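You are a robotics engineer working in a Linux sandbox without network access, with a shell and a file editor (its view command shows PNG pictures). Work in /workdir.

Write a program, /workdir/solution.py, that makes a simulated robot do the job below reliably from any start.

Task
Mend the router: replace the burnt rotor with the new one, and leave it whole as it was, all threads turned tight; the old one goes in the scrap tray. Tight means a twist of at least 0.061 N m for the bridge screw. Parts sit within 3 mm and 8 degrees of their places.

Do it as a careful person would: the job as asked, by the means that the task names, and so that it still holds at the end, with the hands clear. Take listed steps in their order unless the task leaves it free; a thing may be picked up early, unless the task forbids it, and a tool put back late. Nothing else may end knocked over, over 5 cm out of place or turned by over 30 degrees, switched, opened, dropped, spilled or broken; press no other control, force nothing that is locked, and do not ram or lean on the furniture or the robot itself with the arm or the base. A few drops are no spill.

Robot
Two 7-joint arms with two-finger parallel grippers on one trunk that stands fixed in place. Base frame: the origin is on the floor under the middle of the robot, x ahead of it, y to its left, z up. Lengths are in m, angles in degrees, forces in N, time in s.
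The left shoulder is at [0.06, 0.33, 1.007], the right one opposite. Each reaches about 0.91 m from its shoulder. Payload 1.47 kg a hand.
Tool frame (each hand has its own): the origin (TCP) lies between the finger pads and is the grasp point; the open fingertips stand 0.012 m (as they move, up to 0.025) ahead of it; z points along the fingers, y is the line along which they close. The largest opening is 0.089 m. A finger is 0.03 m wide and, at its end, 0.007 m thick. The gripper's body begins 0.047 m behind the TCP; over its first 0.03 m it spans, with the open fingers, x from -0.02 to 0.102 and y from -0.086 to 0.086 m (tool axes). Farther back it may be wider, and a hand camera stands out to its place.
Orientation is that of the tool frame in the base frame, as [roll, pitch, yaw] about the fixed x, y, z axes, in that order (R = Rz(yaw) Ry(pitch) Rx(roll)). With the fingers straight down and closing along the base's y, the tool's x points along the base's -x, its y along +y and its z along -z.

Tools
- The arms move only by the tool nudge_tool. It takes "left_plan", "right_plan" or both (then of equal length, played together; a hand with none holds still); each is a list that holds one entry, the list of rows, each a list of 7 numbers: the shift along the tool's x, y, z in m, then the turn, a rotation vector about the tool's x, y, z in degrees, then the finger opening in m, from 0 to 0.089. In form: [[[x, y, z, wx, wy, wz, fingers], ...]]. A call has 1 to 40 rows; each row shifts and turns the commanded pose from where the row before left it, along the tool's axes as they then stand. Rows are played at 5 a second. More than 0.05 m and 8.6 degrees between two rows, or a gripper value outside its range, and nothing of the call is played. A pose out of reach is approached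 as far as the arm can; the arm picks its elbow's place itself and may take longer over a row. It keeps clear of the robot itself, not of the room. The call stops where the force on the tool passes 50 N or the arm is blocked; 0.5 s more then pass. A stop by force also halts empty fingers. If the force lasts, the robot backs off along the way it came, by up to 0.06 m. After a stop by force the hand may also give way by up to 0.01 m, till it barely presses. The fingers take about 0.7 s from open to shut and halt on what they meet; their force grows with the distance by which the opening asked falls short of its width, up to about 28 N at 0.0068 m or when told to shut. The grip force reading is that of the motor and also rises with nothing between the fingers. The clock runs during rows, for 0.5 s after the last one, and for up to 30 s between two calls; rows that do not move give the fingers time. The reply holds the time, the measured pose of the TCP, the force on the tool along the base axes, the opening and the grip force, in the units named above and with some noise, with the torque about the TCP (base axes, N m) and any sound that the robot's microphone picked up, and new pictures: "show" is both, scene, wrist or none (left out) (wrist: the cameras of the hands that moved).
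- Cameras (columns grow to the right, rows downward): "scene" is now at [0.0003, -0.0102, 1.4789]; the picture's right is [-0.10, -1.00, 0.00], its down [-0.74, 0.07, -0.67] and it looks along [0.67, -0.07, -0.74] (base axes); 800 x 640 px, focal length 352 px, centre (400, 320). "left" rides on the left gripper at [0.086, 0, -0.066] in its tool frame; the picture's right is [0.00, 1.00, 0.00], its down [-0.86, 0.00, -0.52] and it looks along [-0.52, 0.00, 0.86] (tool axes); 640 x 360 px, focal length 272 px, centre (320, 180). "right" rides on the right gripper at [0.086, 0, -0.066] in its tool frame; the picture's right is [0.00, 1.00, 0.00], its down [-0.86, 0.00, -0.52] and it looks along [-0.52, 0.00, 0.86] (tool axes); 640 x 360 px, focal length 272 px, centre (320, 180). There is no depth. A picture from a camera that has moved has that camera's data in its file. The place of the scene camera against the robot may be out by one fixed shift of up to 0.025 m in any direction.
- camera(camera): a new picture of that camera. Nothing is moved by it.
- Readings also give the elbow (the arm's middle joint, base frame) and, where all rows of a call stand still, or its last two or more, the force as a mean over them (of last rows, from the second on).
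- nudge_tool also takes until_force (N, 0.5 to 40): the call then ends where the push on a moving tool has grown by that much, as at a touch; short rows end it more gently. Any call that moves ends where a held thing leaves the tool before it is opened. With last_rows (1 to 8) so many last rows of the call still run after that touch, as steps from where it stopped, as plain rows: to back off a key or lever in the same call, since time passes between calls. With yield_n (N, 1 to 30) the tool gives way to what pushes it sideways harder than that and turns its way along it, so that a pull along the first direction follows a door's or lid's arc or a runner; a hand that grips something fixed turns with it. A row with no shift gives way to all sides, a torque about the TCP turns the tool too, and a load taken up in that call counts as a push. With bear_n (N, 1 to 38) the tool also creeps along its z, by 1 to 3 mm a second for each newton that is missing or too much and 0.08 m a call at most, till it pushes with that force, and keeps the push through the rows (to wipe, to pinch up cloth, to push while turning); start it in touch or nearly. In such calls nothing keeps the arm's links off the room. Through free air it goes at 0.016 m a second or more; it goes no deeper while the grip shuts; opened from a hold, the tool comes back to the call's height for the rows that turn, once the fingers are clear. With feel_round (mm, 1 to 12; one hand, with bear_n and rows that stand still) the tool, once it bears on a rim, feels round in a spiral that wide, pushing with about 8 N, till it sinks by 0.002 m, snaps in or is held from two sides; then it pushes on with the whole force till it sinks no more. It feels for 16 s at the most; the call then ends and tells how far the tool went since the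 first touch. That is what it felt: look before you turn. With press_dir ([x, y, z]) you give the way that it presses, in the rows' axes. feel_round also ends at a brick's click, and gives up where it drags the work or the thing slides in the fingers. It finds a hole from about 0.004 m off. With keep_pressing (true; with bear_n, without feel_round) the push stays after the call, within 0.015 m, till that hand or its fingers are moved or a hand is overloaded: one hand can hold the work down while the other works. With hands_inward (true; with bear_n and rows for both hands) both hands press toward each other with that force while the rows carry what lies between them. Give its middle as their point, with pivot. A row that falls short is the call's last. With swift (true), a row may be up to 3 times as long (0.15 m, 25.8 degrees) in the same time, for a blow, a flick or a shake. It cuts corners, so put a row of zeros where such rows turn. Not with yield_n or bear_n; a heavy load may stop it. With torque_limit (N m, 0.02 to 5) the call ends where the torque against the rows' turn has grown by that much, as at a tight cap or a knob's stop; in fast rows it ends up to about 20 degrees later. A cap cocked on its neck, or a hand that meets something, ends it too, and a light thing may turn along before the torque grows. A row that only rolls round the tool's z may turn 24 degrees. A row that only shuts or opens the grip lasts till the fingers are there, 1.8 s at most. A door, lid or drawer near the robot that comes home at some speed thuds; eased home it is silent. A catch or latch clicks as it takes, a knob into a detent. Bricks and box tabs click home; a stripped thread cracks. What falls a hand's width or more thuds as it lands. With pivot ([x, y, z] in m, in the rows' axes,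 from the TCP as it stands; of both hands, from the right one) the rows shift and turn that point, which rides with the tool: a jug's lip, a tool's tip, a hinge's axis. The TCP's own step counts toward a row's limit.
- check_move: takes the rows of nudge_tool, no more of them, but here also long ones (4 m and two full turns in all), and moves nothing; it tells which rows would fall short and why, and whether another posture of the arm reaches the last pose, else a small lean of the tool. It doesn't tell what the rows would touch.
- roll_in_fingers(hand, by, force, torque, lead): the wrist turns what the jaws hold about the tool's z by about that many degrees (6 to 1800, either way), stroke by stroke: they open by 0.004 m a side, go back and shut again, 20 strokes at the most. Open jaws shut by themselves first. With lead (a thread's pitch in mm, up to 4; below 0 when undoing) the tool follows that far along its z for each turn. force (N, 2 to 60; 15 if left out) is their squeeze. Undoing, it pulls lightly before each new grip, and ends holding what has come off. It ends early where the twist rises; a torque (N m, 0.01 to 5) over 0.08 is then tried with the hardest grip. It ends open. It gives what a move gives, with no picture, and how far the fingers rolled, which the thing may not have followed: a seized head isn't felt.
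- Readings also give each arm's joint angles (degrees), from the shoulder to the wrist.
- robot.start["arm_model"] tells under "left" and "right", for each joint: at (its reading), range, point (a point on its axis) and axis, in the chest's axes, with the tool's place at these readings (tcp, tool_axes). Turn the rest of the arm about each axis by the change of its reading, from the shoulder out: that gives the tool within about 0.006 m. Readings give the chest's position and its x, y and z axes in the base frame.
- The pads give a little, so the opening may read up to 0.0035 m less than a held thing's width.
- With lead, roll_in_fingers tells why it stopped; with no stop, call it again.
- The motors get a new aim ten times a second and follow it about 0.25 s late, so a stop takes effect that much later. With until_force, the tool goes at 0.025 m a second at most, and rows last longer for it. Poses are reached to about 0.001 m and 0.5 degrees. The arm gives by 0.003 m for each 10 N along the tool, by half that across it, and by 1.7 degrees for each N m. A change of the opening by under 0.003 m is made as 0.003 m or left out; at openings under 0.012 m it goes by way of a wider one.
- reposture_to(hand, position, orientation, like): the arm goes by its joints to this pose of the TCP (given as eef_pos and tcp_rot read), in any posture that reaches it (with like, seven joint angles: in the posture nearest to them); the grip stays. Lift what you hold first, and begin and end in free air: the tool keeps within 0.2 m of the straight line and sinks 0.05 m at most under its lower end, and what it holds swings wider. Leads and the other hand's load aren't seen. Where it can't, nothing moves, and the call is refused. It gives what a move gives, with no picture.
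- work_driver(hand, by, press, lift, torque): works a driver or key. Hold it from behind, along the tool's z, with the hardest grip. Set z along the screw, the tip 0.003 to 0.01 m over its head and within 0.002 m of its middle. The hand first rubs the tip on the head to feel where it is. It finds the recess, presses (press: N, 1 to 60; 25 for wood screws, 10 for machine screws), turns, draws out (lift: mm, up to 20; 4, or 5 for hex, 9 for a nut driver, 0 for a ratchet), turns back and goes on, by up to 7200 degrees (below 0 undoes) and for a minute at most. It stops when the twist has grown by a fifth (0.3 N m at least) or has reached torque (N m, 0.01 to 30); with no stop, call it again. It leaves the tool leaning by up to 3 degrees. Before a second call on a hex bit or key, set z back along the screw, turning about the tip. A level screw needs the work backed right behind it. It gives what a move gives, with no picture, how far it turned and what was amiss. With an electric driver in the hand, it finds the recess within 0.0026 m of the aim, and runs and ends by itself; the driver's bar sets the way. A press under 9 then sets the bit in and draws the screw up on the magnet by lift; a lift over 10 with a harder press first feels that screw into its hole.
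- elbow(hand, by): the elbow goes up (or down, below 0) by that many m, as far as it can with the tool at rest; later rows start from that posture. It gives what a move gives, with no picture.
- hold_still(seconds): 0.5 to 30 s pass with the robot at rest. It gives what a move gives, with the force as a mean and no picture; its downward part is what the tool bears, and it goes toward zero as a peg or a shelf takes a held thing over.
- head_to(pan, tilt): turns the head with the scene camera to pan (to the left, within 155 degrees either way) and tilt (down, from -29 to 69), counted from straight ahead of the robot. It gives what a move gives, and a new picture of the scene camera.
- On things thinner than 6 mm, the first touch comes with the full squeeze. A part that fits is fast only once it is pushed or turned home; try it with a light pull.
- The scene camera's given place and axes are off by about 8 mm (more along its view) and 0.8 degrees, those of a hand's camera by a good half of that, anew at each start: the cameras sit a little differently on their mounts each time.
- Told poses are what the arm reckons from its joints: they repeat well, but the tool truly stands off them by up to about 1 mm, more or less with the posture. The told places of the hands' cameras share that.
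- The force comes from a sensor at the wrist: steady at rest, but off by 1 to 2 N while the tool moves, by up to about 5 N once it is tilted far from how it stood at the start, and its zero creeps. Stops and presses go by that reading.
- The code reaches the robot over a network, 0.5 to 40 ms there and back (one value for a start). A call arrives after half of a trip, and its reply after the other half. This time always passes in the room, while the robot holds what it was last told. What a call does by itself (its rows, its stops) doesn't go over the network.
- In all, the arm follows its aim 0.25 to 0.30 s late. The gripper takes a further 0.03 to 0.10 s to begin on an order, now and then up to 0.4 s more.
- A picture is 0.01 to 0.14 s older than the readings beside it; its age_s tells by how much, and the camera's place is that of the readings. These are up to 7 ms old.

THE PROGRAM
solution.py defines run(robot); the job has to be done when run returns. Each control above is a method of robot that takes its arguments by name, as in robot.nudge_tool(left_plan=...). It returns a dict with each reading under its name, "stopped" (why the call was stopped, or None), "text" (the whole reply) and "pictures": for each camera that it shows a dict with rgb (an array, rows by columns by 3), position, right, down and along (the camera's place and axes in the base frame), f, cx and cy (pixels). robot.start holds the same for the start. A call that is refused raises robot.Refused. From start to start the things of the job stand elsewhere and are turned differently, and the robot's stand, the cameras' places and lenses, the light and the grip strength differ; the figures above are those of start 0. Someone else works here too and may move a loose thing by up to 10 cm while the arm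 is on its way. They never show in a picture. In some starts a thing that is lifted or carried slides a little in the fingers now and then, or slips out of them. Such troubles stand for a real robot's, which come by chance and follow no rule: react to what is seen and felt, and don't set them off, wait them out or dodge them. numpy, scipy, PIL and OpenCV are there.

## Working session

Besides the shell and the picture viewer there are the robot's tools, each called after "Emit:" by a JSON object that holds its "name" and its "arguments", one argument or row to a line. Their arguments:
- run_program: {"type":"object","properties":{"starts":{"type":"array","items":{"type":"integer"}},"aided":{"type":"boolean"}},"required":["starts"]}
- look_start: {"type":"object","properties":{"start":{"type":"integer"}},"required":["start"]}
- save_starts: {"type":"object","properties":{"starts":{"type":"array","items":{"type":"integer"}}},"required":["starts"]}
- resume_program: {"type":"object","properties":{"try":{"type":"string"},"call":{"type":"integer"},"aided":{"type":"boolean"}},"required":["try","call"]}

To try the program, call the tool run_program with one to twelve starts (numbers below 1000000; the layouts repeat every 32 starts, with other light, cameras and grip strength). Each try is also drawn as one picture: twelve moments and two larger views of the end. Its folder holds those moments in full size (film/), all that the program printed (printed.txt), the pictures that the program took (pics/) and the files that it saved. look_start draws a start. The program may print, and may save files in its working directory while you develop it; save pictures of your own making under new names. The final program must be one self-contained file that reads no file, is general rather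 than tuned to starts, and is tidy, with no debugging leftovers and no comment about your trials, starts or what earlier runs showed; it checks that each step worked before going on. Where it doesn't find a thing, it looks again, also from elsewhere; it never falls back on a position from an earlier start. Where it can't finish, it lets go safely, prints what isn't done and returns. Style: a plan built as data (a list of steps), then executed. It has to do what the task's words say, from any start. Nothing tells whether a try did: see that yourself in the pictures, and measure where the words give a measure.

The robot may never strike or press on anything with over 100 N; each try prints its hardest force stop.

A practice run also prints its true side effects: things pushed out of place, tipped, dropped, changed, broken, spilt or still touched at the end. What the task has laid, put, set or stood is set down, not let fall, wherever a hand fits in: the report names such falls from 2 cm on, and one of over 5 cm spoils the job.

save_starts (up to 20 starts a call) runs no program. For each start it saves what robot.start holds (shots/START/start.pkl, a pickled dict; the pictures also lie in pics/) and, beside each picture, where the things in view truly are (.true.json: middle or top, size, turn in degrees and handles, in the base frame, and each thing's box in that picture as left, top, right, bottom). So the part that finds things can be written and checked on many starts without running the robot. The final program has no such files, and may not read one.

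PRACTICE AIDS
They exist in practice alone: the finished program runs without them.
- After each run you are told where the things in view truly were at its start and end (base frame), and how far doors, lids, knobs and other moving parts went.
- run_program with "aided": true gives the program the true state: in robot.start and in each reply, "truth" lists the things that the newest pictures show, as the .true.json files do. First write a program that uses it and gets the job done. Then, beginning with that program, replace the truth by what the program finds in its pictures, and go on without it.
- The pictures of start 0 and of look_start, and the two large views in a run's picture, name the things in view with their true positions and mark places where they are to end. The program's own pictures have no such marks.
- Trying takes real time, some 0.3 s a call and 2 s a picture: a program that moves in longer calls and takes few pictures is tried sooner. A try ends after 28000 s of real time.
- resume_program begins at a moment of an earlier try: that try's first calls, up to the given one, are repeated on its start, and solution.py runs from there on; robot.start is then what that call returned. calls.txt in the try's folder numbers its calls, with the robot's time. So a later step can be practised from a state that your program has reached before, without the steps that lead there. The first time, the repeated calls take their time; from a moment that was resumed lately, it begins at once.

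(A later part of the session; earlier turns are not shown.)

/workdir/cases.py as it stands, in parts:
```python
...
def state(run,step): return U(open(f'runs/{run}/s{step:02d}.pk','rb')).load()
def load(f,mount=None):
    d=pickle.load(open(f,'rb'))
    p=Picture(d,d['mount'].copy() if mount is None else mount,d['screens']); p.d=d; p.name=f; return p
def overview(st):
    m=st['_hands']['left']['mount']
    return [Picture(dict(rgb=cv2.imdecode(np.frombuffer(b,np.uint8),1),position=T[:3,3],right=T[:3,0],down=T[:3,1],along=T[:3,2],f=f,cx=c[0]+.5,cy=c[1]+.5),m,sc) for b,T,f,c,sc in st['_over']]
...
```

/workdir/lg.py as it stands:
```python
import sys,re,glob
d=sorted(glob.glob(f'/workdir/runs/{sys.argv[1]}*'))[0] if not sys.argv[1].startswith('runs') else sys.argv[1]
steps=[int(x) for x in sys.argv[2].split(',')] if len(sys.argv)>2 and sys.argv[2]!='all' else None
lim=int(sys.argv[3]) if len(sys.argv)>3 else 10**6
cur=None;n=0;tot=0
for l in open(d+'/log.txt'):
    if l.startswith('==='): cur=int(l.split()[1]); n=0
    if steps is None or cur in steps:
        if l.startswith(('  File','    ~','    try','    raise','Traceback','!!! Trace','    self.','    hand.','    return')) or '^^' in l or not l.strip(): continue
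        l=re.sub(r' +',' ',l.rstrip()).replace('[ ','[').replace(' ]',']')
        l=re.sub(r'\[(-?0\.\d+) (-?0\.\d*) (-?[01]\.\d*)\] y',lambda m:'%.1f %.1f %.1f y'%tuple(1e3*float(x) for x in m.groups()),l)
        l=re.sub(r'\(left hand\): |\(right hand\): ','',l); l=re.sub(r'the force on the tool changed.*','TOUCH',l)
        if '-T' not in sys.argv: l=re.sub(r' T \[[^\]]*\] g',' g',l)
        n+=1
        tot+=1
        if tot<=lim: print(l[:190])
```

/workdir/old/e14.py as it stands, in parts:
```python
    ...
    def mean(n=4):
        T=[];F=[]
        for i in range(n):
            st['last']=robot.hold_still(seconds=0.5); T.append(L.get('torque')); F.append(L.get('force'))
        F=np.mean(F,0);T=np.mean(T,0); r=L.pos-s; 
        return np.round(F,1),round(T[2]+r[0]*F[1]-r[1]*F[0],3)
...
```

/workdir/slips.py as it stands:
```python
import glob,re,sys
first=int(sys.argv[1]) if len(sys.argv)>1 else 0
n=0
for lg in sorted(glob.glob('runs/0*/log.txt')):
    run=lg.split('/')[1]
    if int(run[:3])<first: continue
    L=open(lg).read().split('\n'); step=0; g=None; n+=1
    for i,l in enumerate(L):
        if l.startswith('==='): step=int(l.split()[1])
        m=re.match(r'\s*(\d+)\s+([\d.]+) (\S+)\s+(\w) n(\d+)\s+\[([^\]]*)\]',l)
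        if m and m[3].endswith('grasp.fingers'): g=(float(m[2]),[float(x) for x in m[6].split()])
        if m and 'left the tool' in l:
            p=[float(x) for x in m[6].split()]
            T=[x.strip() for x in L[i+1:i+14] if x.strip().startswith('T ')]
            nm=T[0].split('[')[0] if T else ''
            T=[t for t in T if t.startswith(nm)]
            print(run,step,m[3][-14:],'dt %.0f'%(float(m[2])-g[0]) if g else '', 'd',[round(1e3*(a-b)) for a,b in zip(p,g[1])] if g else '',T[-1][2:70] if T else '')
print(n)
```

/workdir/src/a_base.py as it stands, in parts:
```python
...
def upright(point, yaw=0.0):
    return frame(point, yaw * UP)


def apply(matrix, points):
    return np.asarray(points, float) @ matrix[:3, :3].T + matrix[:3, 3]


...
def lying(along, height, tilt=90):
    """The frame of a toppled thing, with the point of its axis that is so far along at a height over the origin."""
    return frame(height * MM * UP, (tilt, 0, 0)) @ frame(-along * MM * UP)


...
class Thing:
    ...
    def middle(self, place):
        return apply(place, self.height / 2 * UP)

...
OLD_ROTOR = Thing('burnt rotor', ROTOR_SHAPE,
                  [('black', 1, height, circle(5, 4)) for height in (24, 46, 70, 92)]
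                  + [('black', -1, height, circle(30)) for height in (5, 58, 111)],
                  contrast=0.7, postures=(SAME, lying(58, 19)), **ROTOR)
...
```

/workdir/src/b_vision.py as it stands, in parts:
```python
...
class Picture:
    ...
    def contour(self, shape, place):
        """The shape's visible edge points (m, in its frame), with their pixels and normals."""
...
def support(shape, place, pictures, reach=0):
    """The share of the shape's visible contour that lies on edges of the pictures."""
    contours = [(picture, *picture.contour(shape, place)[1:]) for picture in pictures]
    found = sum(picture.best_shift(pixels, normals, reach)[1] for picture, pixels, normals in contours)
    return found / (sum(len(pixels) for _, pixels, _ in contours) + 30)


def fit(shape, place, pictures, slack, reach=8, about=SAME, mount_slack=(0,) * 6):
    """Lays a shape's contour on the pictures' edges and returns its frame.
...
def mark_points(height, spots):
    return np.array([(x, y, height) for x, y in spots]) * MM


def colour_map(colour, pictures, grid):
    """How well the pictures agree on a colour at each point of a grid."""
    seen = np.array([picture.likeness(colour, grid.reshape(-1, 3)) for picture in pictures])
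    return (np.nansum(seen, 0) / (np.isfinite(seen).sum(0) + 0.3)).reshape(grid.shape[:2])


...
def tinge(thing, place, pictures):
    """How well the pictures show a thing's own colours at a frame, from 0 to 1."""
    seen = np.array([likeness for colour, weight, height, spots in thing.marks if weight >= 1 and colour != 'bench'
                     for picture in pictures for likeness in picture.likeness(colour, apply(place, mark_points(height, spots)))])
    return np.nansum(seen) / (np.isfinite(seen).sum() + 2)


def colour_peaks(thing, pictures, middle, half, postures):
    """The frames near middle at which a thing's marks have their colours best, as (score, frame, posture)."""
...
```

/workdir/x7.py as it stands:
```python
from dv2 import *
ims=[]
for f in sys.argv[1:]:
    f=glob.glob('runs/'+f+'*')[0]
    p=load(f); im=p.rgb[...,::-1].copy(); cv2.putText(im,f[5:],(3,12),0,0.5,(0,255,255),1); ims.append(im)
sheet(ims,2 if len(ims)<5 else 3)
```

```bash
cd /workdir && python slips.py 47; python lg.py 047_start25 7,10 400 | grep -v -E "look_round|picture|gather|reposture|bearing bridge|bridge screw|router cap|rotor|find |evidence" | cut -c1-150 | sed -n '14,75p'
```

```text
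047_start16 7 lift.feel dt 3 d [0, 0, 38] brush ring [(0.648, 0.044, 0.835, -80.0, 0)]
047_start16 7 ck_off.fingers dt 5 d [1, 0, 40] burnt rotor [(0.648, 0.043, 0.81, -81.0, 1)]
047_start23 6 lift.feel dt 3 d [1, 0, 32] brush ring [(0.648, 0.044, 0.835, -81.0, 0)]
047_start23 8 ook_round.move dt 544 d [-37, -353, 242] burnt rotor [(0.188, 0.078, 0.063, 40.0, 90)]
047_start26 9 lift.feel dt 2 d [0, 0, 25] new rotor [(0.63, 0.364, 0.8, 88.0, 0)]
8
 T brush ring [(0.598, -0.006, 0.835, -81.0, 0)]
!!! Trouble('the brush ring has slipped from the fingers')
 115 394.4 back_off.fingers l n4 598.6 -5.5 950.4 y99 l0 e [0.4 0.1 0.4] F [0.1 0.3 -0.4] g 0.0
 116 395.9 let_go.fingers l n4 598.6 -5.5 950.4 y99 l0 e [0.4 0.1 0.4] F [0.1 0.2 -0.4] g 0.008
 117 398.5 back_off.feel l n10 598.6 -5.2 990.0 y99 l0 e [0.4 0.4 -0.] F [0. 0.3 -0.3] g 0.008
=== 7 set the brush ring aside (call 119, t 404)
 LOCATED brush ring d 1 tilt 0 true (0.598, -0.006, 0.835, -81.0, 0)
 128 444.6 travel.move l n26 598.3 -5.1 950.2 y99 l0 e [0.1 0.5 0.2] F [-0.1 0.5 -0.4] g 0.076 J[43 35 -17 72 10 74 -54]
 129 446.0 pick_up.move l n4 598.3 -5.0 889.1 y99 l0 e [0.1 0.6 -0.8] F [-0.1 0.5 -0.4] g 0.076
 130 449.1 grasp.feel l n13 598.1 -5.2 853.3 y99 l0 e [-0.1 0.4 -0.4] F [0.1 0.5 -0.1] g 0.076
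 131 450.9 grasp.fingers l n4 597.9 -5.2 853.4 y99 l0 e [-0.3 0.4 -0.3] F [-0.1 0.7 -0.3] g 0.0559
 GRASP brush ring [0.53 0.00 30.20 | -0.00 -179.80 -0.00] mount [-0.22 -0.40 2.68 | -0.00 0.00 0.00]
 133 454.9 lift.feel l n17 598.4 -5.5 903.5 y99 l0 e [0.2 0.1 -0.2] F [0.1 0.6 -0.9] g 0.0559
 T brush ring [(0.599, -0.006, 0.885, -81.0, 0)]
 134 456.8 travel.move l n5 598.1 -5.4 950.0 y99 l0 e [-0.1 0.2 -0.] F [0.1 0.6 -0.9] g 0.0559
 T brush ring [(0.598, -0.006, 0.932, -81.0, 0)]
 INJECTED DROP
 135 460.4 put_down._dev_travel l n12 569.7 84.5 949.3 y99 l0 e [-0.6 0.4 -0.7] F [-0.1 0.5 -0.5] g 0.0 thud
 T brush ring [(0.63, 0.061, 0.757, -82.0, 13)]
!!! Trouble('the brush ring has slipped from the fingers')
 136 461.8 back_off.fingers l n4 569.7 84.5 949.3 y99 l0 e [-0.6 0.4 -0.7] F [0.1 0.6 -0.5] g 0.0
 137 463.3 let_go.fingers l n4 569.7 84.5 949.3 y99 l0 e [-0.6 0.4 -0.7] F [-0.1 0.7 -0.5] g 0.008
 138 465.9 back_off.feel l n10 570.1 84.6 989.8 y99 l0 e [-0.2 0.5 -0.2] F [0. 0.5 -0.6] g 0.008
=== 7 set the brush ring aside (call 140, t 471)
 LOCATED brush ring d 1 tilt 13 true (0.63, 0.061, 0.757, -82.0, 13)
=== 10 put the brush ring on (call 205, t 609)
 206 611.4 travel.move l n7 630.6 62.8 950.5 y96 l0 e [-0.1 0.2 0.5] F [0. 0.6 -0.4] g 0.0764
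 208 613.2 pick_up.move l n6 629.9 64.4 808.5 y96 l0 e [-0.7 1. -0.4] F [-0.1 0.7 -0.2] g 0.0764
 210 615.4 pick_up.move l n25 618.0 74.4 803.3 y279 l0 e [-13.1 7.4 -2.6] F [-0.1 0.4 -1.2] g 0.0764 J[34 38 -13 92 13 49 -19] 8 the force on the tool
!!! Trouble('stopped in row 8 the force on the tool passed its limit at 66 N (the readings are from after the stop); the commanded pose is now the mea
 211 616.9 back_off.feel l n10 617.4 75.9 813.9 y145 l-2 e [-0.6 1.5 -29.4] F [-1.2 1.8 0.1] g 0.0764 5 TOUCH
=== 10 put the brush ring on (call 214, t 626)
 215 634.0 travel.move l n40 624.5 67.5 953.3 y279 l0 e [-6.6 0.5 3.3] F [0.3 1. -0.4] g 0.0764 J[42 33 -24 76 14 74 109]
 216 635.2 travel.move l n3 630.7 64.7 949.5 y279 l0 e [-0.4 -2.3 -0.5] F [0.1 0.5 -0.3] g 0.0764
 218 637.0 pick_up.move l n6 629.2 59.4 808.3 y279 l0 e [-1.3 -1.4 -0.6] F [0. 0.6 -0.4] g 0.0764
 220 641.5 pick_up.move l n24 649.5 56.9 818.1 y101 l0 e [18.9 -0.6 12.2] F [2.4 2.4 -0.2] g 0.076 J[22 45 4 77 -3 59 -15] 20 the force on the tool pa
!!! Trouble('stopped in row 20 the force on the tool passed its limit at 70 N (the readings are from after the stop); the commanded pose is now the me
 221 644.0 back_off.feel l n10 647.6 55.0 857.6 y138 l1 e [-1.9 -1.9 -0.5] F [0.2 0.4 -0.6] g 0.0764
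=== 10 put the brush ring on (call 224, t 653)
 225 657.8 travel.move l n22 630.6 58.1 949.6 y101 l0 e [-0. 0.6 -0.4] F [0.2 0.6 -0.4] g 0.0764 J[41 35 -22 73 13 74 -61]
 227 659.6 pick_up.move l n6 630.1 64.2 809.0 y101 l0 e [-0.3 0.7 0.1] F [0.3 0.4 -0.5] g 0.0764
 229 661.7 pick_up.move l n24 618.0 75.3 803.7 y282 l0 e [-12.4 11.8 -2.2] F [-0.6 1.2 -1.4] g 0.0787 J[45 40 -26 92 24 52 -25] 8 the force on the too
!!! Trouble('stopped in row 8 the force on the tool passed its limit at 66 N (the readings are from after the stop); the commanded pose is now the mea
 230 664.2 back_off.feel l n10 618.4 75.9 845.2 y146 l-2 e [0.4 0.6 1.5] F [0.2 0.5 -0.7] g 0.076
=== 10 put the brush ring on (call 233, t 673)
 234 681.2 travel.move l n40 619.3 68.4 956.1 y282 l0 e [-11.1 4.9 6.1] F [-0.3 0.4 -0.5] g 0.076 J[42 32 -23 78 12 73 107]
 235 682.6 travel.move l n4 631.6 63.9 950.7 y282 l0 e [1.2 0.4 0.7] F [0.1 0.4 -0.4] g 0.076
 237 684.4 pick_up.move l n6 630.9 64.6 809.5 y282 l0 e [0.5 1.1 0.6] F [0. 0.4 -0.3] g 0.076
 239 689.8 pick_up.move l n24 631.5 58.1 807.0 y102 l0 e [0.7 0.7 1.1] F [0.1 0.4 -0.4] g 0.076 J[17 42 11 84 -9 54 -48]
 240 692.9 grasp.feel l n13 631.7 58.2 777.4 y102 l0 e [0.9 0.8 7.7] F [0. 0.7 0.5] g 0.076 13 TOUCH
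!!! Trouble('the fingers met something on their way round the brush ring')
 241 695.4 back_off.feel l n10 631.5 58.4 817.2 y102 l0 e [0.7 1. -0.2] F [0.2 0.4 -0.5] g 0.076
=== 10 put the brush ring on (call 243, t 703)
 LOCATED brush ring d 1 tilt 13 true (0.63, 0.061, 0.757, -82.0, 13)
 252 729.6 travel.move l n26 630.0 62.6 949.2 y97 l0 e [-0.4 -0.2 -0.8] F [0.3 0.4 -0.3] g 0.076 J[38 34 -18 74 10 73 -64]
 254 731.4 pick_up.move l n6 629.9 63.9 808.7 y97 l0 e [-0.6 0.7 -0.2] F [0.3 0.3 -0.3] g 0.076
 256 733.6 pick_up.move l n25 618.0 74.3 803.6 y279 l0 e [-12.7 7.3 -2.3] F [-0.8 3.7 1.7] g 0.0779 J[44 40 -25 92 23 51 -25] 8 the force on the tool 
!!! Trouble('stopped in row 8 the force on the tool passed its limit at 69 N (the readings are from after the stop); the commanded pose is now the mea
 257 736.2 back_off.feel l n10 618.5 75.3 844.4 y145 l-2 e [0.5 1. 0.8] F [0.3 0.3 -0.5] g 0.0756
=== 10 put the brush ring on (call 260, t 745)
 261 753.1 travel.move l n40 619.3 70.7 956.8 y279 l0 e [-11.4 3.7 6.8] F [0. 0.5 -0.4] g 0.0756 J[42 32 -24 78 13 73 104]
 262 754.5 travel.move l n4 630.7 67.7 950.1 y279 l0 e [0. 0.7 0.1] F [0.2 0.3 -0.2] g 0.0756
```

```bash
cd /workdir && F='look_round|picture|gather|reposture|bearing bridge|bridge screw|router cap|brush ring|find |evidence|back_off|let_go|GRASP|support'; python lg.py 047_start10 8 900 | grep -v -E "$F" | cut -c1-140 | sed -n '12,92p'
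```

```text
 170 576.8 travel.move l n4 548.6 43.7 1021.3 y99 l0 e [-0. -0.3 -0.4] F [-0.7 0.3 -4.4] g 0.0226
 T burnt rotor [(0.548, 0.044, 0.97, -76.0, 0)]
 INJECTED DROP
 171 580.6 scrap._dev_travel l n14 442.0 -119.8 1021.7 y99 l0 e [-0.8 0.7 0.] F [-0.8 0.3 -0.8] g 0.0
 T burnt rotor [(0.437, 0.022, 0.758, -134.0, 90)]
 T scrap tray [(0.467, -0.169, 0.754, -71.0, 0)]
!!! Trouble('the burnt rotor has slipped from the fingers')
=== 8 lay the burnt rotor in the scrap tray (call 176, t 592)
 LOCATED burnt rotor d 1 tilt 90 true (0.437, 0.022, 0.758, -134.0, 90)
 193 662.0 travel.move l n23 452.7 6.4 949.3 y136 l-30 e [-0.3 -0.2 -0.7] F [-0.5 -0.3 -0.8] g 0.0429 J[59 -7 -20 140 1 17 -7]
 194 663.6 pick_up.move l n5 453.2 6.9 831.3 y136 l-30 e [0.2 0.3 -0.2] F [-0.5 0. -1.2] g 0.0429
 195 668.2 grasp.feel l n20 452.6 7.0 773.2 y136 l-30 e [-0.4 0.4 -0.3] F [-0.3 -0.3 -1.1] g 0.0429
 196 670.0 grasp.fingers l n4 452.9 7.0 773.5 y136 l-30 e [-0.1 0.4 -0.] F [0.8 0.2 -0.3] g 0.0269
 T burnt rotor [(0.436, 0.022, 0.757, -131.0, 90)]
!!! Trouble('the fingers did not get the burnt rotor')
 T burnt rotor [(0.439, 0.025, 0.757, -131.0, 90)]
 T burnt rotor [(0.439, 0.026, 0.757, -131.0, 90)]
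=== 8 lay the burnt rotor in the scrap tray (call 200, t 682)
 LOCATED burnt rotor d 2 tilt 90 true (0.439, 0.026, 0.757, -131.0, 90)
 213 733.5 travel.move r n35 455.7 9.6 950.2 y-222 l-30 e [-0.1 -1.3 0.2] F [-1.1 -0.6 1.3] g 0.0433 J[28 13 27 108 -38 69 113]
 214 735.1 pick_up.move r n5 455.6 10.7 831.5 y-222 l-30 e [-0.2 -0.2 -0.] F [-0.9 -0.5 1.6] g 0.0433
 215 739.7 grasp.feel r n20 456.0 10.8 773.8 y-222 l-30 e [0.2 -0.1 0.3] F [-1. -0.5 1.4] g 0.0433
 216 741.2 grasp.fingers r n4 455.9 10.8 773.7 y-222 l-30 e [0.1 -0.1 0.2] F [-0.7 -0.7 1.4] g 0.0277
!!! Trouble('the fingers did not get the burnt rotor')
=== 8 lay the burnt rotor in the scrap tray (call 220, t 754)
 LOCATED burnt rotor d 2 tilt 90 true (0.439, 0.026, 0.757, -131.0, 90)
 233 794.5 travel.move l n9 458.5 9.8 950.4 y319 l15 e [-0.2 1.3 0.4] F [-0.6 0.3 -1.1] g 0.0433
 234 796.1 pick_up.move l n5 458.4 8.8 833.6 y319 l15 e [-0.3 0.3 0.4] F [-0.5 0.3 -1.2] g 0.0433
 235 800.7 grasp.feel l n20 458.8 9.4 775.4 y319 l15 e [0.1 0.9 0.2] F [-1.2 0.3 -0.9] g 0.0433
 236 802.5 grasp.fingers l n4 459.1 8.9 776.4 y319 l15 e [0.4 0.4 1.2] F [0. -1.9 1.3] g 0.0222
 T burnt rotor [(0.437, 0.028, 0.757, -132.0, 90)]
 238 808.7 lift.feel l n28 458.7 9.2 857.2 y319 l15 e [-0. 0.7 -0.] F [-0.3 0.3 -4.5] g 0.0222
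 T burnt rotor [(0.437, 0.028, 0.838, -132.0, 90)]
 239 811.1 travel.move l n7 458.9 9.3 998.5 y319 l15 e [0.2 0.8 0.1] F [-1. 0.1 -4.3] g 0.0222
 T burnt rotor [(0.437, 0.029, 0.98, -132.0, 90)]
 INJECTED DROP
 240 814.2 lay_down._dev_travel l n10 458.9 9.2 998.6 y319 l15 e [0.2 0.7 0.2] F [-1. 0. -1.] g 0.0 thud
 T burnt rotor [(0.536, -0.088, 0.758, 15.0, 90)]
!!! Trouble('the burnt rotor has slipped from the fingers')
=== 8 lay the burnt rotor in the scrap tray (call 246, t 832)
 LOCATED burnt rotor d 1 tilt 90 true (0.536, -0.088, 0.758, 15.0, 90)
 264 902.3 travel.move l n26 542.6 -116.9 948.4 y105 l0 e [-1.2 0.6 -1.6] F [-1. 0. -0.9] g 0.0429 J[34 42 16 62 -10 78 -28]
 265 903.9 pick_up.move l n5 542.8 -116.8 832.9 y105 l0 e [-1. 0.7 -0.9] F [-0.9 0.4 -0.8] g 0.0429
 266 908.4 grasp.feel l n20 542.8 -116.8 774.9 y105 l0 e [-1. 0.7 -0.9] F [-1. 0.2 -1.2] g 0.0429
 267 910.2 grasp.fingers l n4 542.8 -116.9 775.3 y105 l0 e [-1. 0.6 -0.5] F [-0.2 0.1 -0.4] g 0.0261
 T burnt rotor [(0.536, -0.088, 0.757, 14.0, 90)]
!!! Trouble('the fingers did not get the burnt rotor')
 T burnt rotor [(0.535, -0.088, 0.757, 14.0, 90)]
=== 8 lay the burnt rotor in the scrap tray (call 271, t 922)
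 LOCATED burnt rotor d 2 tilt 90 true (0.535, -0.088, 0.757, 14.0, 90)
 280 951.8 travel.move l n7 543.0 -116.8 950.6 y284 l0 e [0.9 0.5 0.6] F [-0.8 0.1 -1.4] g 0.0425
 281 953.4 pick_up.move l n5 542.4 -117.7 834.1 y284 l0 e [0.3 -0.4 0.3] F [-1. 0.5 -0.8] g 0.0425
 282 958.0 grasp.feel l n20 542.2 -117.3 776.4 y284 l0 e [0.1 -0. 0.6] F [-1. 0.1 -0.9] g 0.0425
 283 959.5 grasp.fingers l n4 542.1 -117.4 776.3 y284 l0 e [0. -0.1 0.5] F [-0.4 0.3 -0.9] g 0.0257
 T burnt rotor [(0.535, -0.088, 0.757, 13.0, 90)]
 285 965.8 lift.feel l n28 542.9 -117.3 858.1 y284 l0 e [0.8 -0. 0.3] F [-1.2 0.5 -4.5] g 0.0222
 T burnt rotor [(0.535, -0.085, 0.837, 7.0, 85)]
 286 972.8 travel.move l n30 599.3 329.5 1001.1 y180 l0 e [-1.7 1.4 -1.7] F [-0.9 0. -4.4] g 0.0222 J[35 16 -40 95 11 73 -7]
 T burnt rotor [(0.632, 0.329, 0.98, -97.0, 85)]
 287 974.5 lay_down.move l n6 599.4 328.3 826.3 y180 l0 e [-1.6 0.2 -1.] F [-0.8 0.2 -4.3] g 0.0222
 T burnt rotor [(0.632, 0.328, 0.803, -103.0, 81)]
 288 979.6 lay_down.feel l n35 598.9 328.2 785.0 y180 l0 e [-2.1 0.1 27.7] F [-1.2 0.4 -3.3] g 0.0222 23 TOUCH
 T burnt rotor [(0.632, 0.328, 0.762, -103.0, 81)]
 T burnt rotor [(0.632, 0.328, 0.758, -90.0, 90)]
 290 982.7 lay_down.move l n5 599.9 328.1 865.2 y180 l0 e [-1.1 -0. 0.2] F [-1.4 0. -1.] g 0.0402
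 LOCATED burnt rotor d 1 tilt 90 true (0.632, 0.328, 0.758, -90.0, 90)
 299 1019.9 travel.move l n38 599.5 328.5 950.2 y0 l0 e [-1.6 0.7 0.2] F [-1. 0. -0.7] g 0.0433 J[-19 15 22 102 -6 64 -175]
 300 1021.5 pick_up.move l n5 600.1 327.5 834.1 y0 l0 e [-1. -0.3 0.3] F [-1.3 -0.4 -0.6] g 0.0433
 301 1026.1 grasp.feel l n20 600.3 327.0 775.9 y0 l0 e [-0.8 -0.8 0.1] F [-1.2 0. -0.5] g 0.0433
 302 1027.8 grasp.fingers l n4 600.1 327.0 775.8 y0 l0 e [-1. -0.8 0.] F [-1.6 -0.2 -0.4] g 0.0226
 T burnt rotor [(0.632, 0.327, 0.757, -89.0, 90)]
 304 1034.1 lift.feel l n28 599.9 327.5 857.5 y0 l0 e [-1.2 -0.3 -0.3] F [-1.3 -0.2 -4.3] g 0.0226
 T burnt rotor [(0.633, 0.328, 0.838, -92.0, 88)]
 305 1036.4 travel.move l n7 599.6 328.2 1003.7 y-0 l-0 e [-0.6 0.1 0.2] F [-1.6 0. -4.2] g 0.0226
 T burnt rotor [(0.632, 0.328, 0.984, -93.0, 88)]
 306 1038.2 lay_down.move l n6 598.8 327.9 826.7 y-0 l-0 e [-1.4 -0.2 -0.1] F [-1.3 0.2 -4.4] g 0.0226
 T burnt rotor [(0.631, 0.328, 0.807, -94.0, 88)]
 307 1044.1 lay_down.feel l n35 599.7 327.7 777.8 y-0 l-0 e [-0.5 -0.4 21.] F [-1.1 0.1 -2.9] g 0.0226 27 TOUCH
 T burnt rotor [(0.632, 0.328, 0.758, -93.0, 88)]
 T burnt rotor [(0.632, 0.328, 0.757, -90.0, 90)]
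 309 1047.2 lay_down.move l n5 599.1 327.5 857.8 y-0 l-0 e [-1.1 -0.6 0.] F [-1.3 0. -0.9] g 0.0406
```

```bash
cd /workdir && F='look_round|gather|reposture|bearing bridge|bridge screw|router cap|brush ring|back_off|let_go|GRASP|support'; python lg.py 047_start23 8 900 | grep -v -E "$F" | cut -c1-140 | grep -B8 -A16 "tray has gone"; echo; python lg.py 047_start27 8 900 | grep -v -E "$F" | cut -c1-140 | grep -A22 "INJECTED"|head -30; echo; python lg.py 047_start24 14 900 | grep -v -E "$F|picture|find|evidence|rotor|scrap" | cut -c1-140 | grep -A42 "INJECTED"|head -44
```

```text
 T burnt rotor [(0.548, 0.3, 0.992, 117.0, 88)]
 T burnt rotor [(0.549, 0.3, 0.992, 117.0, 88)]
 picture p08_052.pkl
 HELD burnt rotor change [-0.00 0.09 1.21 | -3.37 0.00 0.00] TAKEN
 258 873.6 travel.move l n35 523.1 -245.3 1010.3 y127 l-85 e [1. -0.4 0.1] F [1.4 -0.5 -2.5] g 0.0224 J[56 26 -6 100 175 31 -174]
 T burnt rotor [(0.544, -0.273, 0.981, -66.0, 28)]
 picture p08_053.pkl
 find scrap tray None 0.0s
!!! Trouble('the scrap tray has gone')
 T burnt rotor [(0.544, -0.273, 1.021, -66.0, 28)]
 T burnt rotor [(0.406, 0.149, 1.043, 160.0, 57)]
 T burnt rotor [(0.406, 0.15, 1.043, 160.0, 57)]
=== 8 lay the burnt rotor in the scrap tray (call 263, t 885)
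 T burnt rotor [(0.548, -0.208, 0.992, 133.0, 82)]
 picture p08_054.pkl
 T burnt rotor [(0.519, -0.11, 0.978, -101.0, 57)]
 picture p08_055.pkl
 T burnt rotor [(0.497, -0.141, 0.977, -11.0, 57)]
 picture p08_056.pkl
 T burnt rotor [(0.582, -0.169, 0.988, 59.0, 76)]
 picture p08_057.pkl
 find scrap tray None 1.0s
 T burnt rotor [(0.639, -0.154, 0.991, 135.0, 81)]
 picture p08_058.pkl
 T burnt rotor [(0.573, -0.05, 0.978, -101.0, 57)]

 INJECTED DROP
 175 572.5 scrap._dev_travel l n10 647.8 45.8 1018.8 y99 l0 e [-0.6 0.4 0.2] F [0. -0.2 0.] g 0.0 thud, thud
 T burnt rotor [(0.484, 0.03, 0.757, 73.0, 90)]
 T scrap tray [(0.499, -0.124, 0.754, -71.0, 0)]
!!! Trouble('the burnt rotor has slipped from the fingers')
=== 8 lay the burnt rotor in the scrap tray (call 179, t 581)
 picture p08_028.pkl
 picture p08_029.pkl
 picture p08_030.pkl
 picture p08_031.pkl
 find burnt rotor None 7.5s
 evidence 0.17 [353. 308. 758.] tilt 90
 evidence 0.16 [351. 308. 756.] tilt 92
 evidence 0.17 [348. 310. 754.] tilt 94
 picture p08_032.pkl
 picture p08_033.pkl
 picture p08_034.pkl
 picture p08_035.pkl
 evidence 0.15 [521. 141. 799.] tilt 0
 picture p08_036.pkl
 picture p08_037.pkl
 picture p08_038.pkl
 picture p08_039.pkl

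 INJECTED DROP
 286 1032.8 tighten._dev_travel r n13 626.6 -23.4 1002.0 y-145 l-20 e [-0.1 0. 0.3] F [-0.2 0.3 -0.2] g 0.0 thud
 T hex screwdriver [(0.541, -0.118, 0.752, 51.0, 91)]
!!! Trouble('the driver has slipped from the fingers')
=== 14 tighten the first screw (call 291, t 1045)
 LOCATED driver d 1 tilt 90 true (0.541, -0.118, 0.752, 51.0, 91)
 318 1124.4 travel.move r n35 511.8 -94.3 949.9 y-220 l-60 e [-0.1 -0.4 -0.1] F [-0.6 0.6 -0.5] g 0.0447 J[-56 -70 91 127 17 40 72]
 319 1126.1 pick_up.move r n6 511.5 -93.6 820.9 y-220 l-60 e [-0.4 0.3 -0.] F [-0.4 0.4 -0.4] g 0.0447
 320 1128.9 grasp.feel r n18 511.5 -94.0 792.9 y-220 l-60 e [-0.4 -0.1 25.5] F [-0.6 0.6 0.2] g 0.0447 11 TOUCH
!!! Trouble('the fingers met something on their way round the driver')
=== 14 tighten the first screw (call 323, t 1140)
 LOCATED driver d 1 tilt 90 true (0.541, -0.118, 0.752, 51.0, 91)
 341 1187.6 travel.move r n13 513.9 -95.9 950.5 y-40 l30 e [-0.2 -0.1 0.5] F [-0.6 0.2 -0.6] g 0.0447 J[43 4 -5 119 -36 55 -81]
 342 1189.4 pick_up.move r n6 513.8 -95.6 824.6 y-40 l30 e [-0.3 0.2 -0.] F [-0.5 0.3 -0.7] g 0.0447
 343 1192.4 grasp.feel r n18 513.3 -96.9 794.0 y-40 l30 e [-0.8 -1.1 22.9] F [-1.1 -0.1 0.3] g 0.0451 12 TOUCH
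!!! Trouble('the fingers met something on their way round the driver')
=== 14 tighten the first screw (call 346, t 1200)
 LOCATED driver d 1 tilt 90 true (0.541, -0.118, 0.752, 51.0, 91)
 359 1230.4 travel.move l n9 516.3 -98.1 949.6 y320 l0 e [-0.9 0.3 -0.4] F [-0.2 -0.3 -0.3] g 0.0447
 360 1232.1 pick_up.move l n6 517.2 -98.2 820.4 y320 l0 e [0. 0.2 -0.] F [-0.2 -0.3 -0.2] g 0.0447
 361 1235.0 grasp.feel l n18 517.0 -98.3 791.8 y320 l0 e [-0.2 0.1 24.8] F [0. -0.2 0.8] g 0.0447 12 TOUCH
!!! Trouble('the fingers met something on their way round the driver')
=== 14 tighten the first screw (call 365, t 1250)
 LOCATED driver d 1 tilt 90 true (0.541, -0.118, 0.752, 51.0, 91)
 374 1277.1 travel.move l n21 516.1 -99.3 950.6 y140 l0 e [-1. -0.9 0.6] F [-0.1 -0.3 -0.1] g 0.0447 J[56 33 -18 75 10 73 -3]
 375 1278.9 pick_up.move l n6 516.8 -99.1 820.9 y140 l0 e [-0.3 -0.7 0.4] F [-0.1 -0.4 0.] g 0.0447
 376 1281.7 grasp.feel l n18 517.0 -98.9 791.7 y140 l0 e [-0.1 -0.5 24.7] F [0. -0.5 0.5] g 0.0447 12 TOUCH
!!! Trouble('the fingers met something on their way round the driver')
=== 14 tighten the first screw (call 379, t 1292)
 LOCATED driver d 1 tilt 90 true (0.541, -0.118, 0.752, 51.0, 91)
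 393 1336.6 travel.move r n34 517.5 -98.4 949.2 y-220 l0 e [0.4 -0. -0.8] F [-0.5 -0.2 -0.7] g 0.0447 J[33 9 -6 109 1 62 66]
 394 1338.3 pick_up.move r n6 517.3 -98.7 819.6 y-220 l0 e [0.2 -0.3 -0.9] F [-0.6 -0.3 -0.7] g 0.0447
 395 1341.2 grasp.feel r n18 517.2 -98.3 791.3 y-220 l0 e [0.1 0.1 24.3] F [-0.7 -0.5 0.1] g 0.0451 12 TOUCH
!!! Trouble('the fingers met something on their way round the driver')
=== 14 tighten the first screw (call 398, t 1352)
 LOCATED driver d 1 tilt 90 true (0.541, -0.118, 0.752, 51.0, 91)
 416 1399.2 travel.move r n13 518.5 -100.5 950.3 y-40 l-15 e [-0. -0.7 0.3] F [-0.6 -0.7 -0.9] g 0.0447 J[40 16 -22 101 19 74 -128]
 417 1400.9 pick_up.move r n6 518.8 -100.8 823.8 y-40 l-15 e [0.3 -1. 0.3] F [-0.5 -0.5 -0.9] g 0.0447
 418 1403.8 grasp.feel r n18 519.3 -100.9 794.3 y-40 l-15 e [0.8 -1.1 24.3] F [-0.9 -0.9 -0.6] g 0.0451 12 TOUCH
!!! Trouble('the fingers met something on their way round the driver')
=== 14 tighten the first screw (call 421, t 1411)
 LOCATED driver d 1 tilt 90 true (0.541, -0.118, 0.752, 51.0, 91)
 439 1464.0 travel.move r n35 512.1 -94.8 950.2 y-220 l-60 e [0.5 -0.7 0.2] F [-0.3 -0.1 -0.8] g 0.0447 J[-56 -69 91 127 15 39 73]
--
```

```bash
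cd /workdir && f=$(grep -A40 INJECTED runs/047_start24/log.txt | grep -o "p14_[0-9]*" | head -2 | tail -1); python x7.py 047_start27/p08_029 047_start27/p08_030 047_start24/$f 047_start23/p08_053
```

```text
(no output)
```

View /workdir/v/a.jpg

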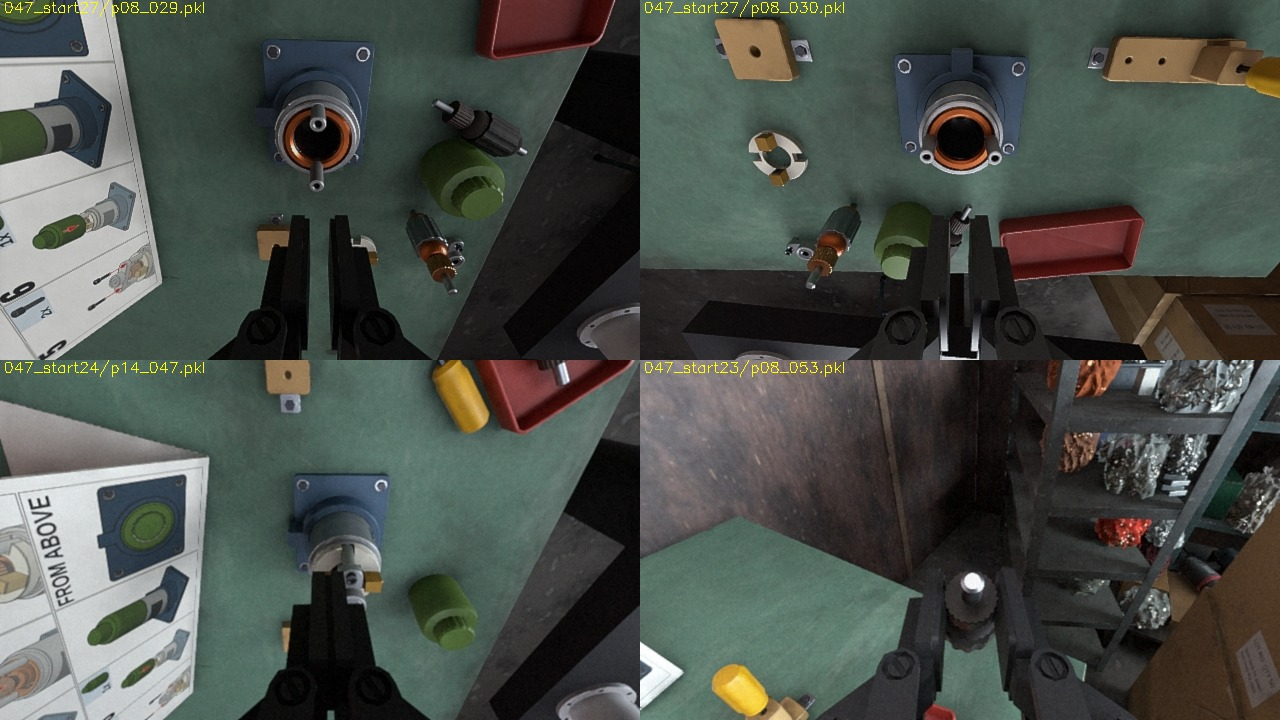

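```bash
cd /workdir && cat > t.py <<'EOF'
from cases import *
run='047_start27'; st=state(run,8); ov=overview(st); th=OLD_ROTOR
for k in (28,32,36,40,44):
    P=[load(f'runs/{run}/p08_0{k+i}.pkl') for i in range(4)]
    pl=max((upright((0.484,0.03,0.7393),73+t)@lying(60,17) for t in(0,180)),key=lambda p:support(th.shape,p,P,3)); pl=fit(th.shape,pl,P,(3,3,3,6,6,0))
    print(th.middle(pl),'e%.2f c%.2f old %.2f'%(support(th.shape,pl,P,1),tinge(th,pl,P),tinge(th,pl,ov)),[round(tinge(th,pl,[p]),2) for p in ov],[len(p.contour(th.shape,pl)[0]) for p in P])
    print([round(float(np.mean([colour_map(c,P,apply(pl,mark_points(h,sp))[None])])),2) for c,w,h,sp in th.marks])
    pk=colour_peaks(th,P,np.array([0.6,0.04,0.7393]),0.3,th.postures[1:]); print(len(pk),[(round(s,2),th.middle(f)[:2].round(3).tolist(),round(tinge(th,f,ov),2)) for s,f,_ in pk[:3]],[(i,round(s,2)) for i,(s,f,_) in enumerate(pk) if np.linalg.norm(th.middle(f)-th.middle(pl))<0.012][:2])
EOF
python t.py | sed 's/np.float64//g'
```

```text
[0.484 0.032 0.757] e0.48 c0.68 old 0.01 [(0.01), (0.02), (0.0), (0.01), (0.0), (0.0)] [0, 277, 151, 124]
[0.04, 0.07, 0.56, 0.69, 0.17, 0.06, 0.13]
693 [((0.49), [0.503, 0.024], (0.01)), ((0.47), [0.506, 0.024], (0.01)), ((0.46), [0.517, 0.028], (0.01))] [(420, (0.34)), (435, (0.34))]
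[0.484 0.031 0.757] e0.50 c0.72 old 0.01 [(0.01), (0.02), (0.0), (0.01), (0.0), (0.0)] [0, 253, 83, 160]
[0.0, 0.09, 0.59, 0.68, 0.25, 0.0, 0.16]
559 [((0.55), [0.392, 0.033], (0.6)), ((0.54), [0.4, 0.033], (0.55)), ((0.54), [0.4, 0.034], (0.57))] [(475, (0.3)), (497, (0.29))]
[0.484 0.031 0.758] e0.43 c0.74 old 0.01 [(0.01), (0.02), (0.0), (0.01), (0.0), (0.0)] [0, 0, 166, 103]
[0.0, 0.0, 0.0, 0.8, 0.04, 0.0, 0.17]
433 [((0.51), [0.38, 0.143], (0.45)), ((0.51), [0.373, 0.139], (0.6)), ((0.51), [0.38, 0.145], (0.45))] [(303, (0.33)), (330, (0.31))]
[0.484 0.031 0.757] e0.38 c0.79 old 0.01 [(0.01), (0.02), (0.0), (0.01), (0.0), (0.0)] [289, 323, 277, 160]
[0.67, 0.18, 0.62, 0.8, 0.06, 0.15, 0.15]
591 [((0.63), [0.483, 0.024], (0.01)), ((0.63), [0.485, 0.024], (0.01)), ((0.63), [0.483, 0.024], (0.01))] [(0, (0.63)), (1, (0.63))]
[0.484 0.032 0.757] e0.51 c0.52 old 0.01 [(0.01), (0.02), (0.0), (0.01), (0.0), (0.0)] [17, 255, 270, 0]
[0.4, 0.07, 0.48, 0.49, 0.24, 0.09, 0.12]
690 [((0.45), [0.357, 0.271], (0.04)), ((0.45), [0.368, 0.258], (0.05)), ((0.45), [0.364, 0.259], (0.05))] [(189, (0.36)), (235, (0.35))]
```

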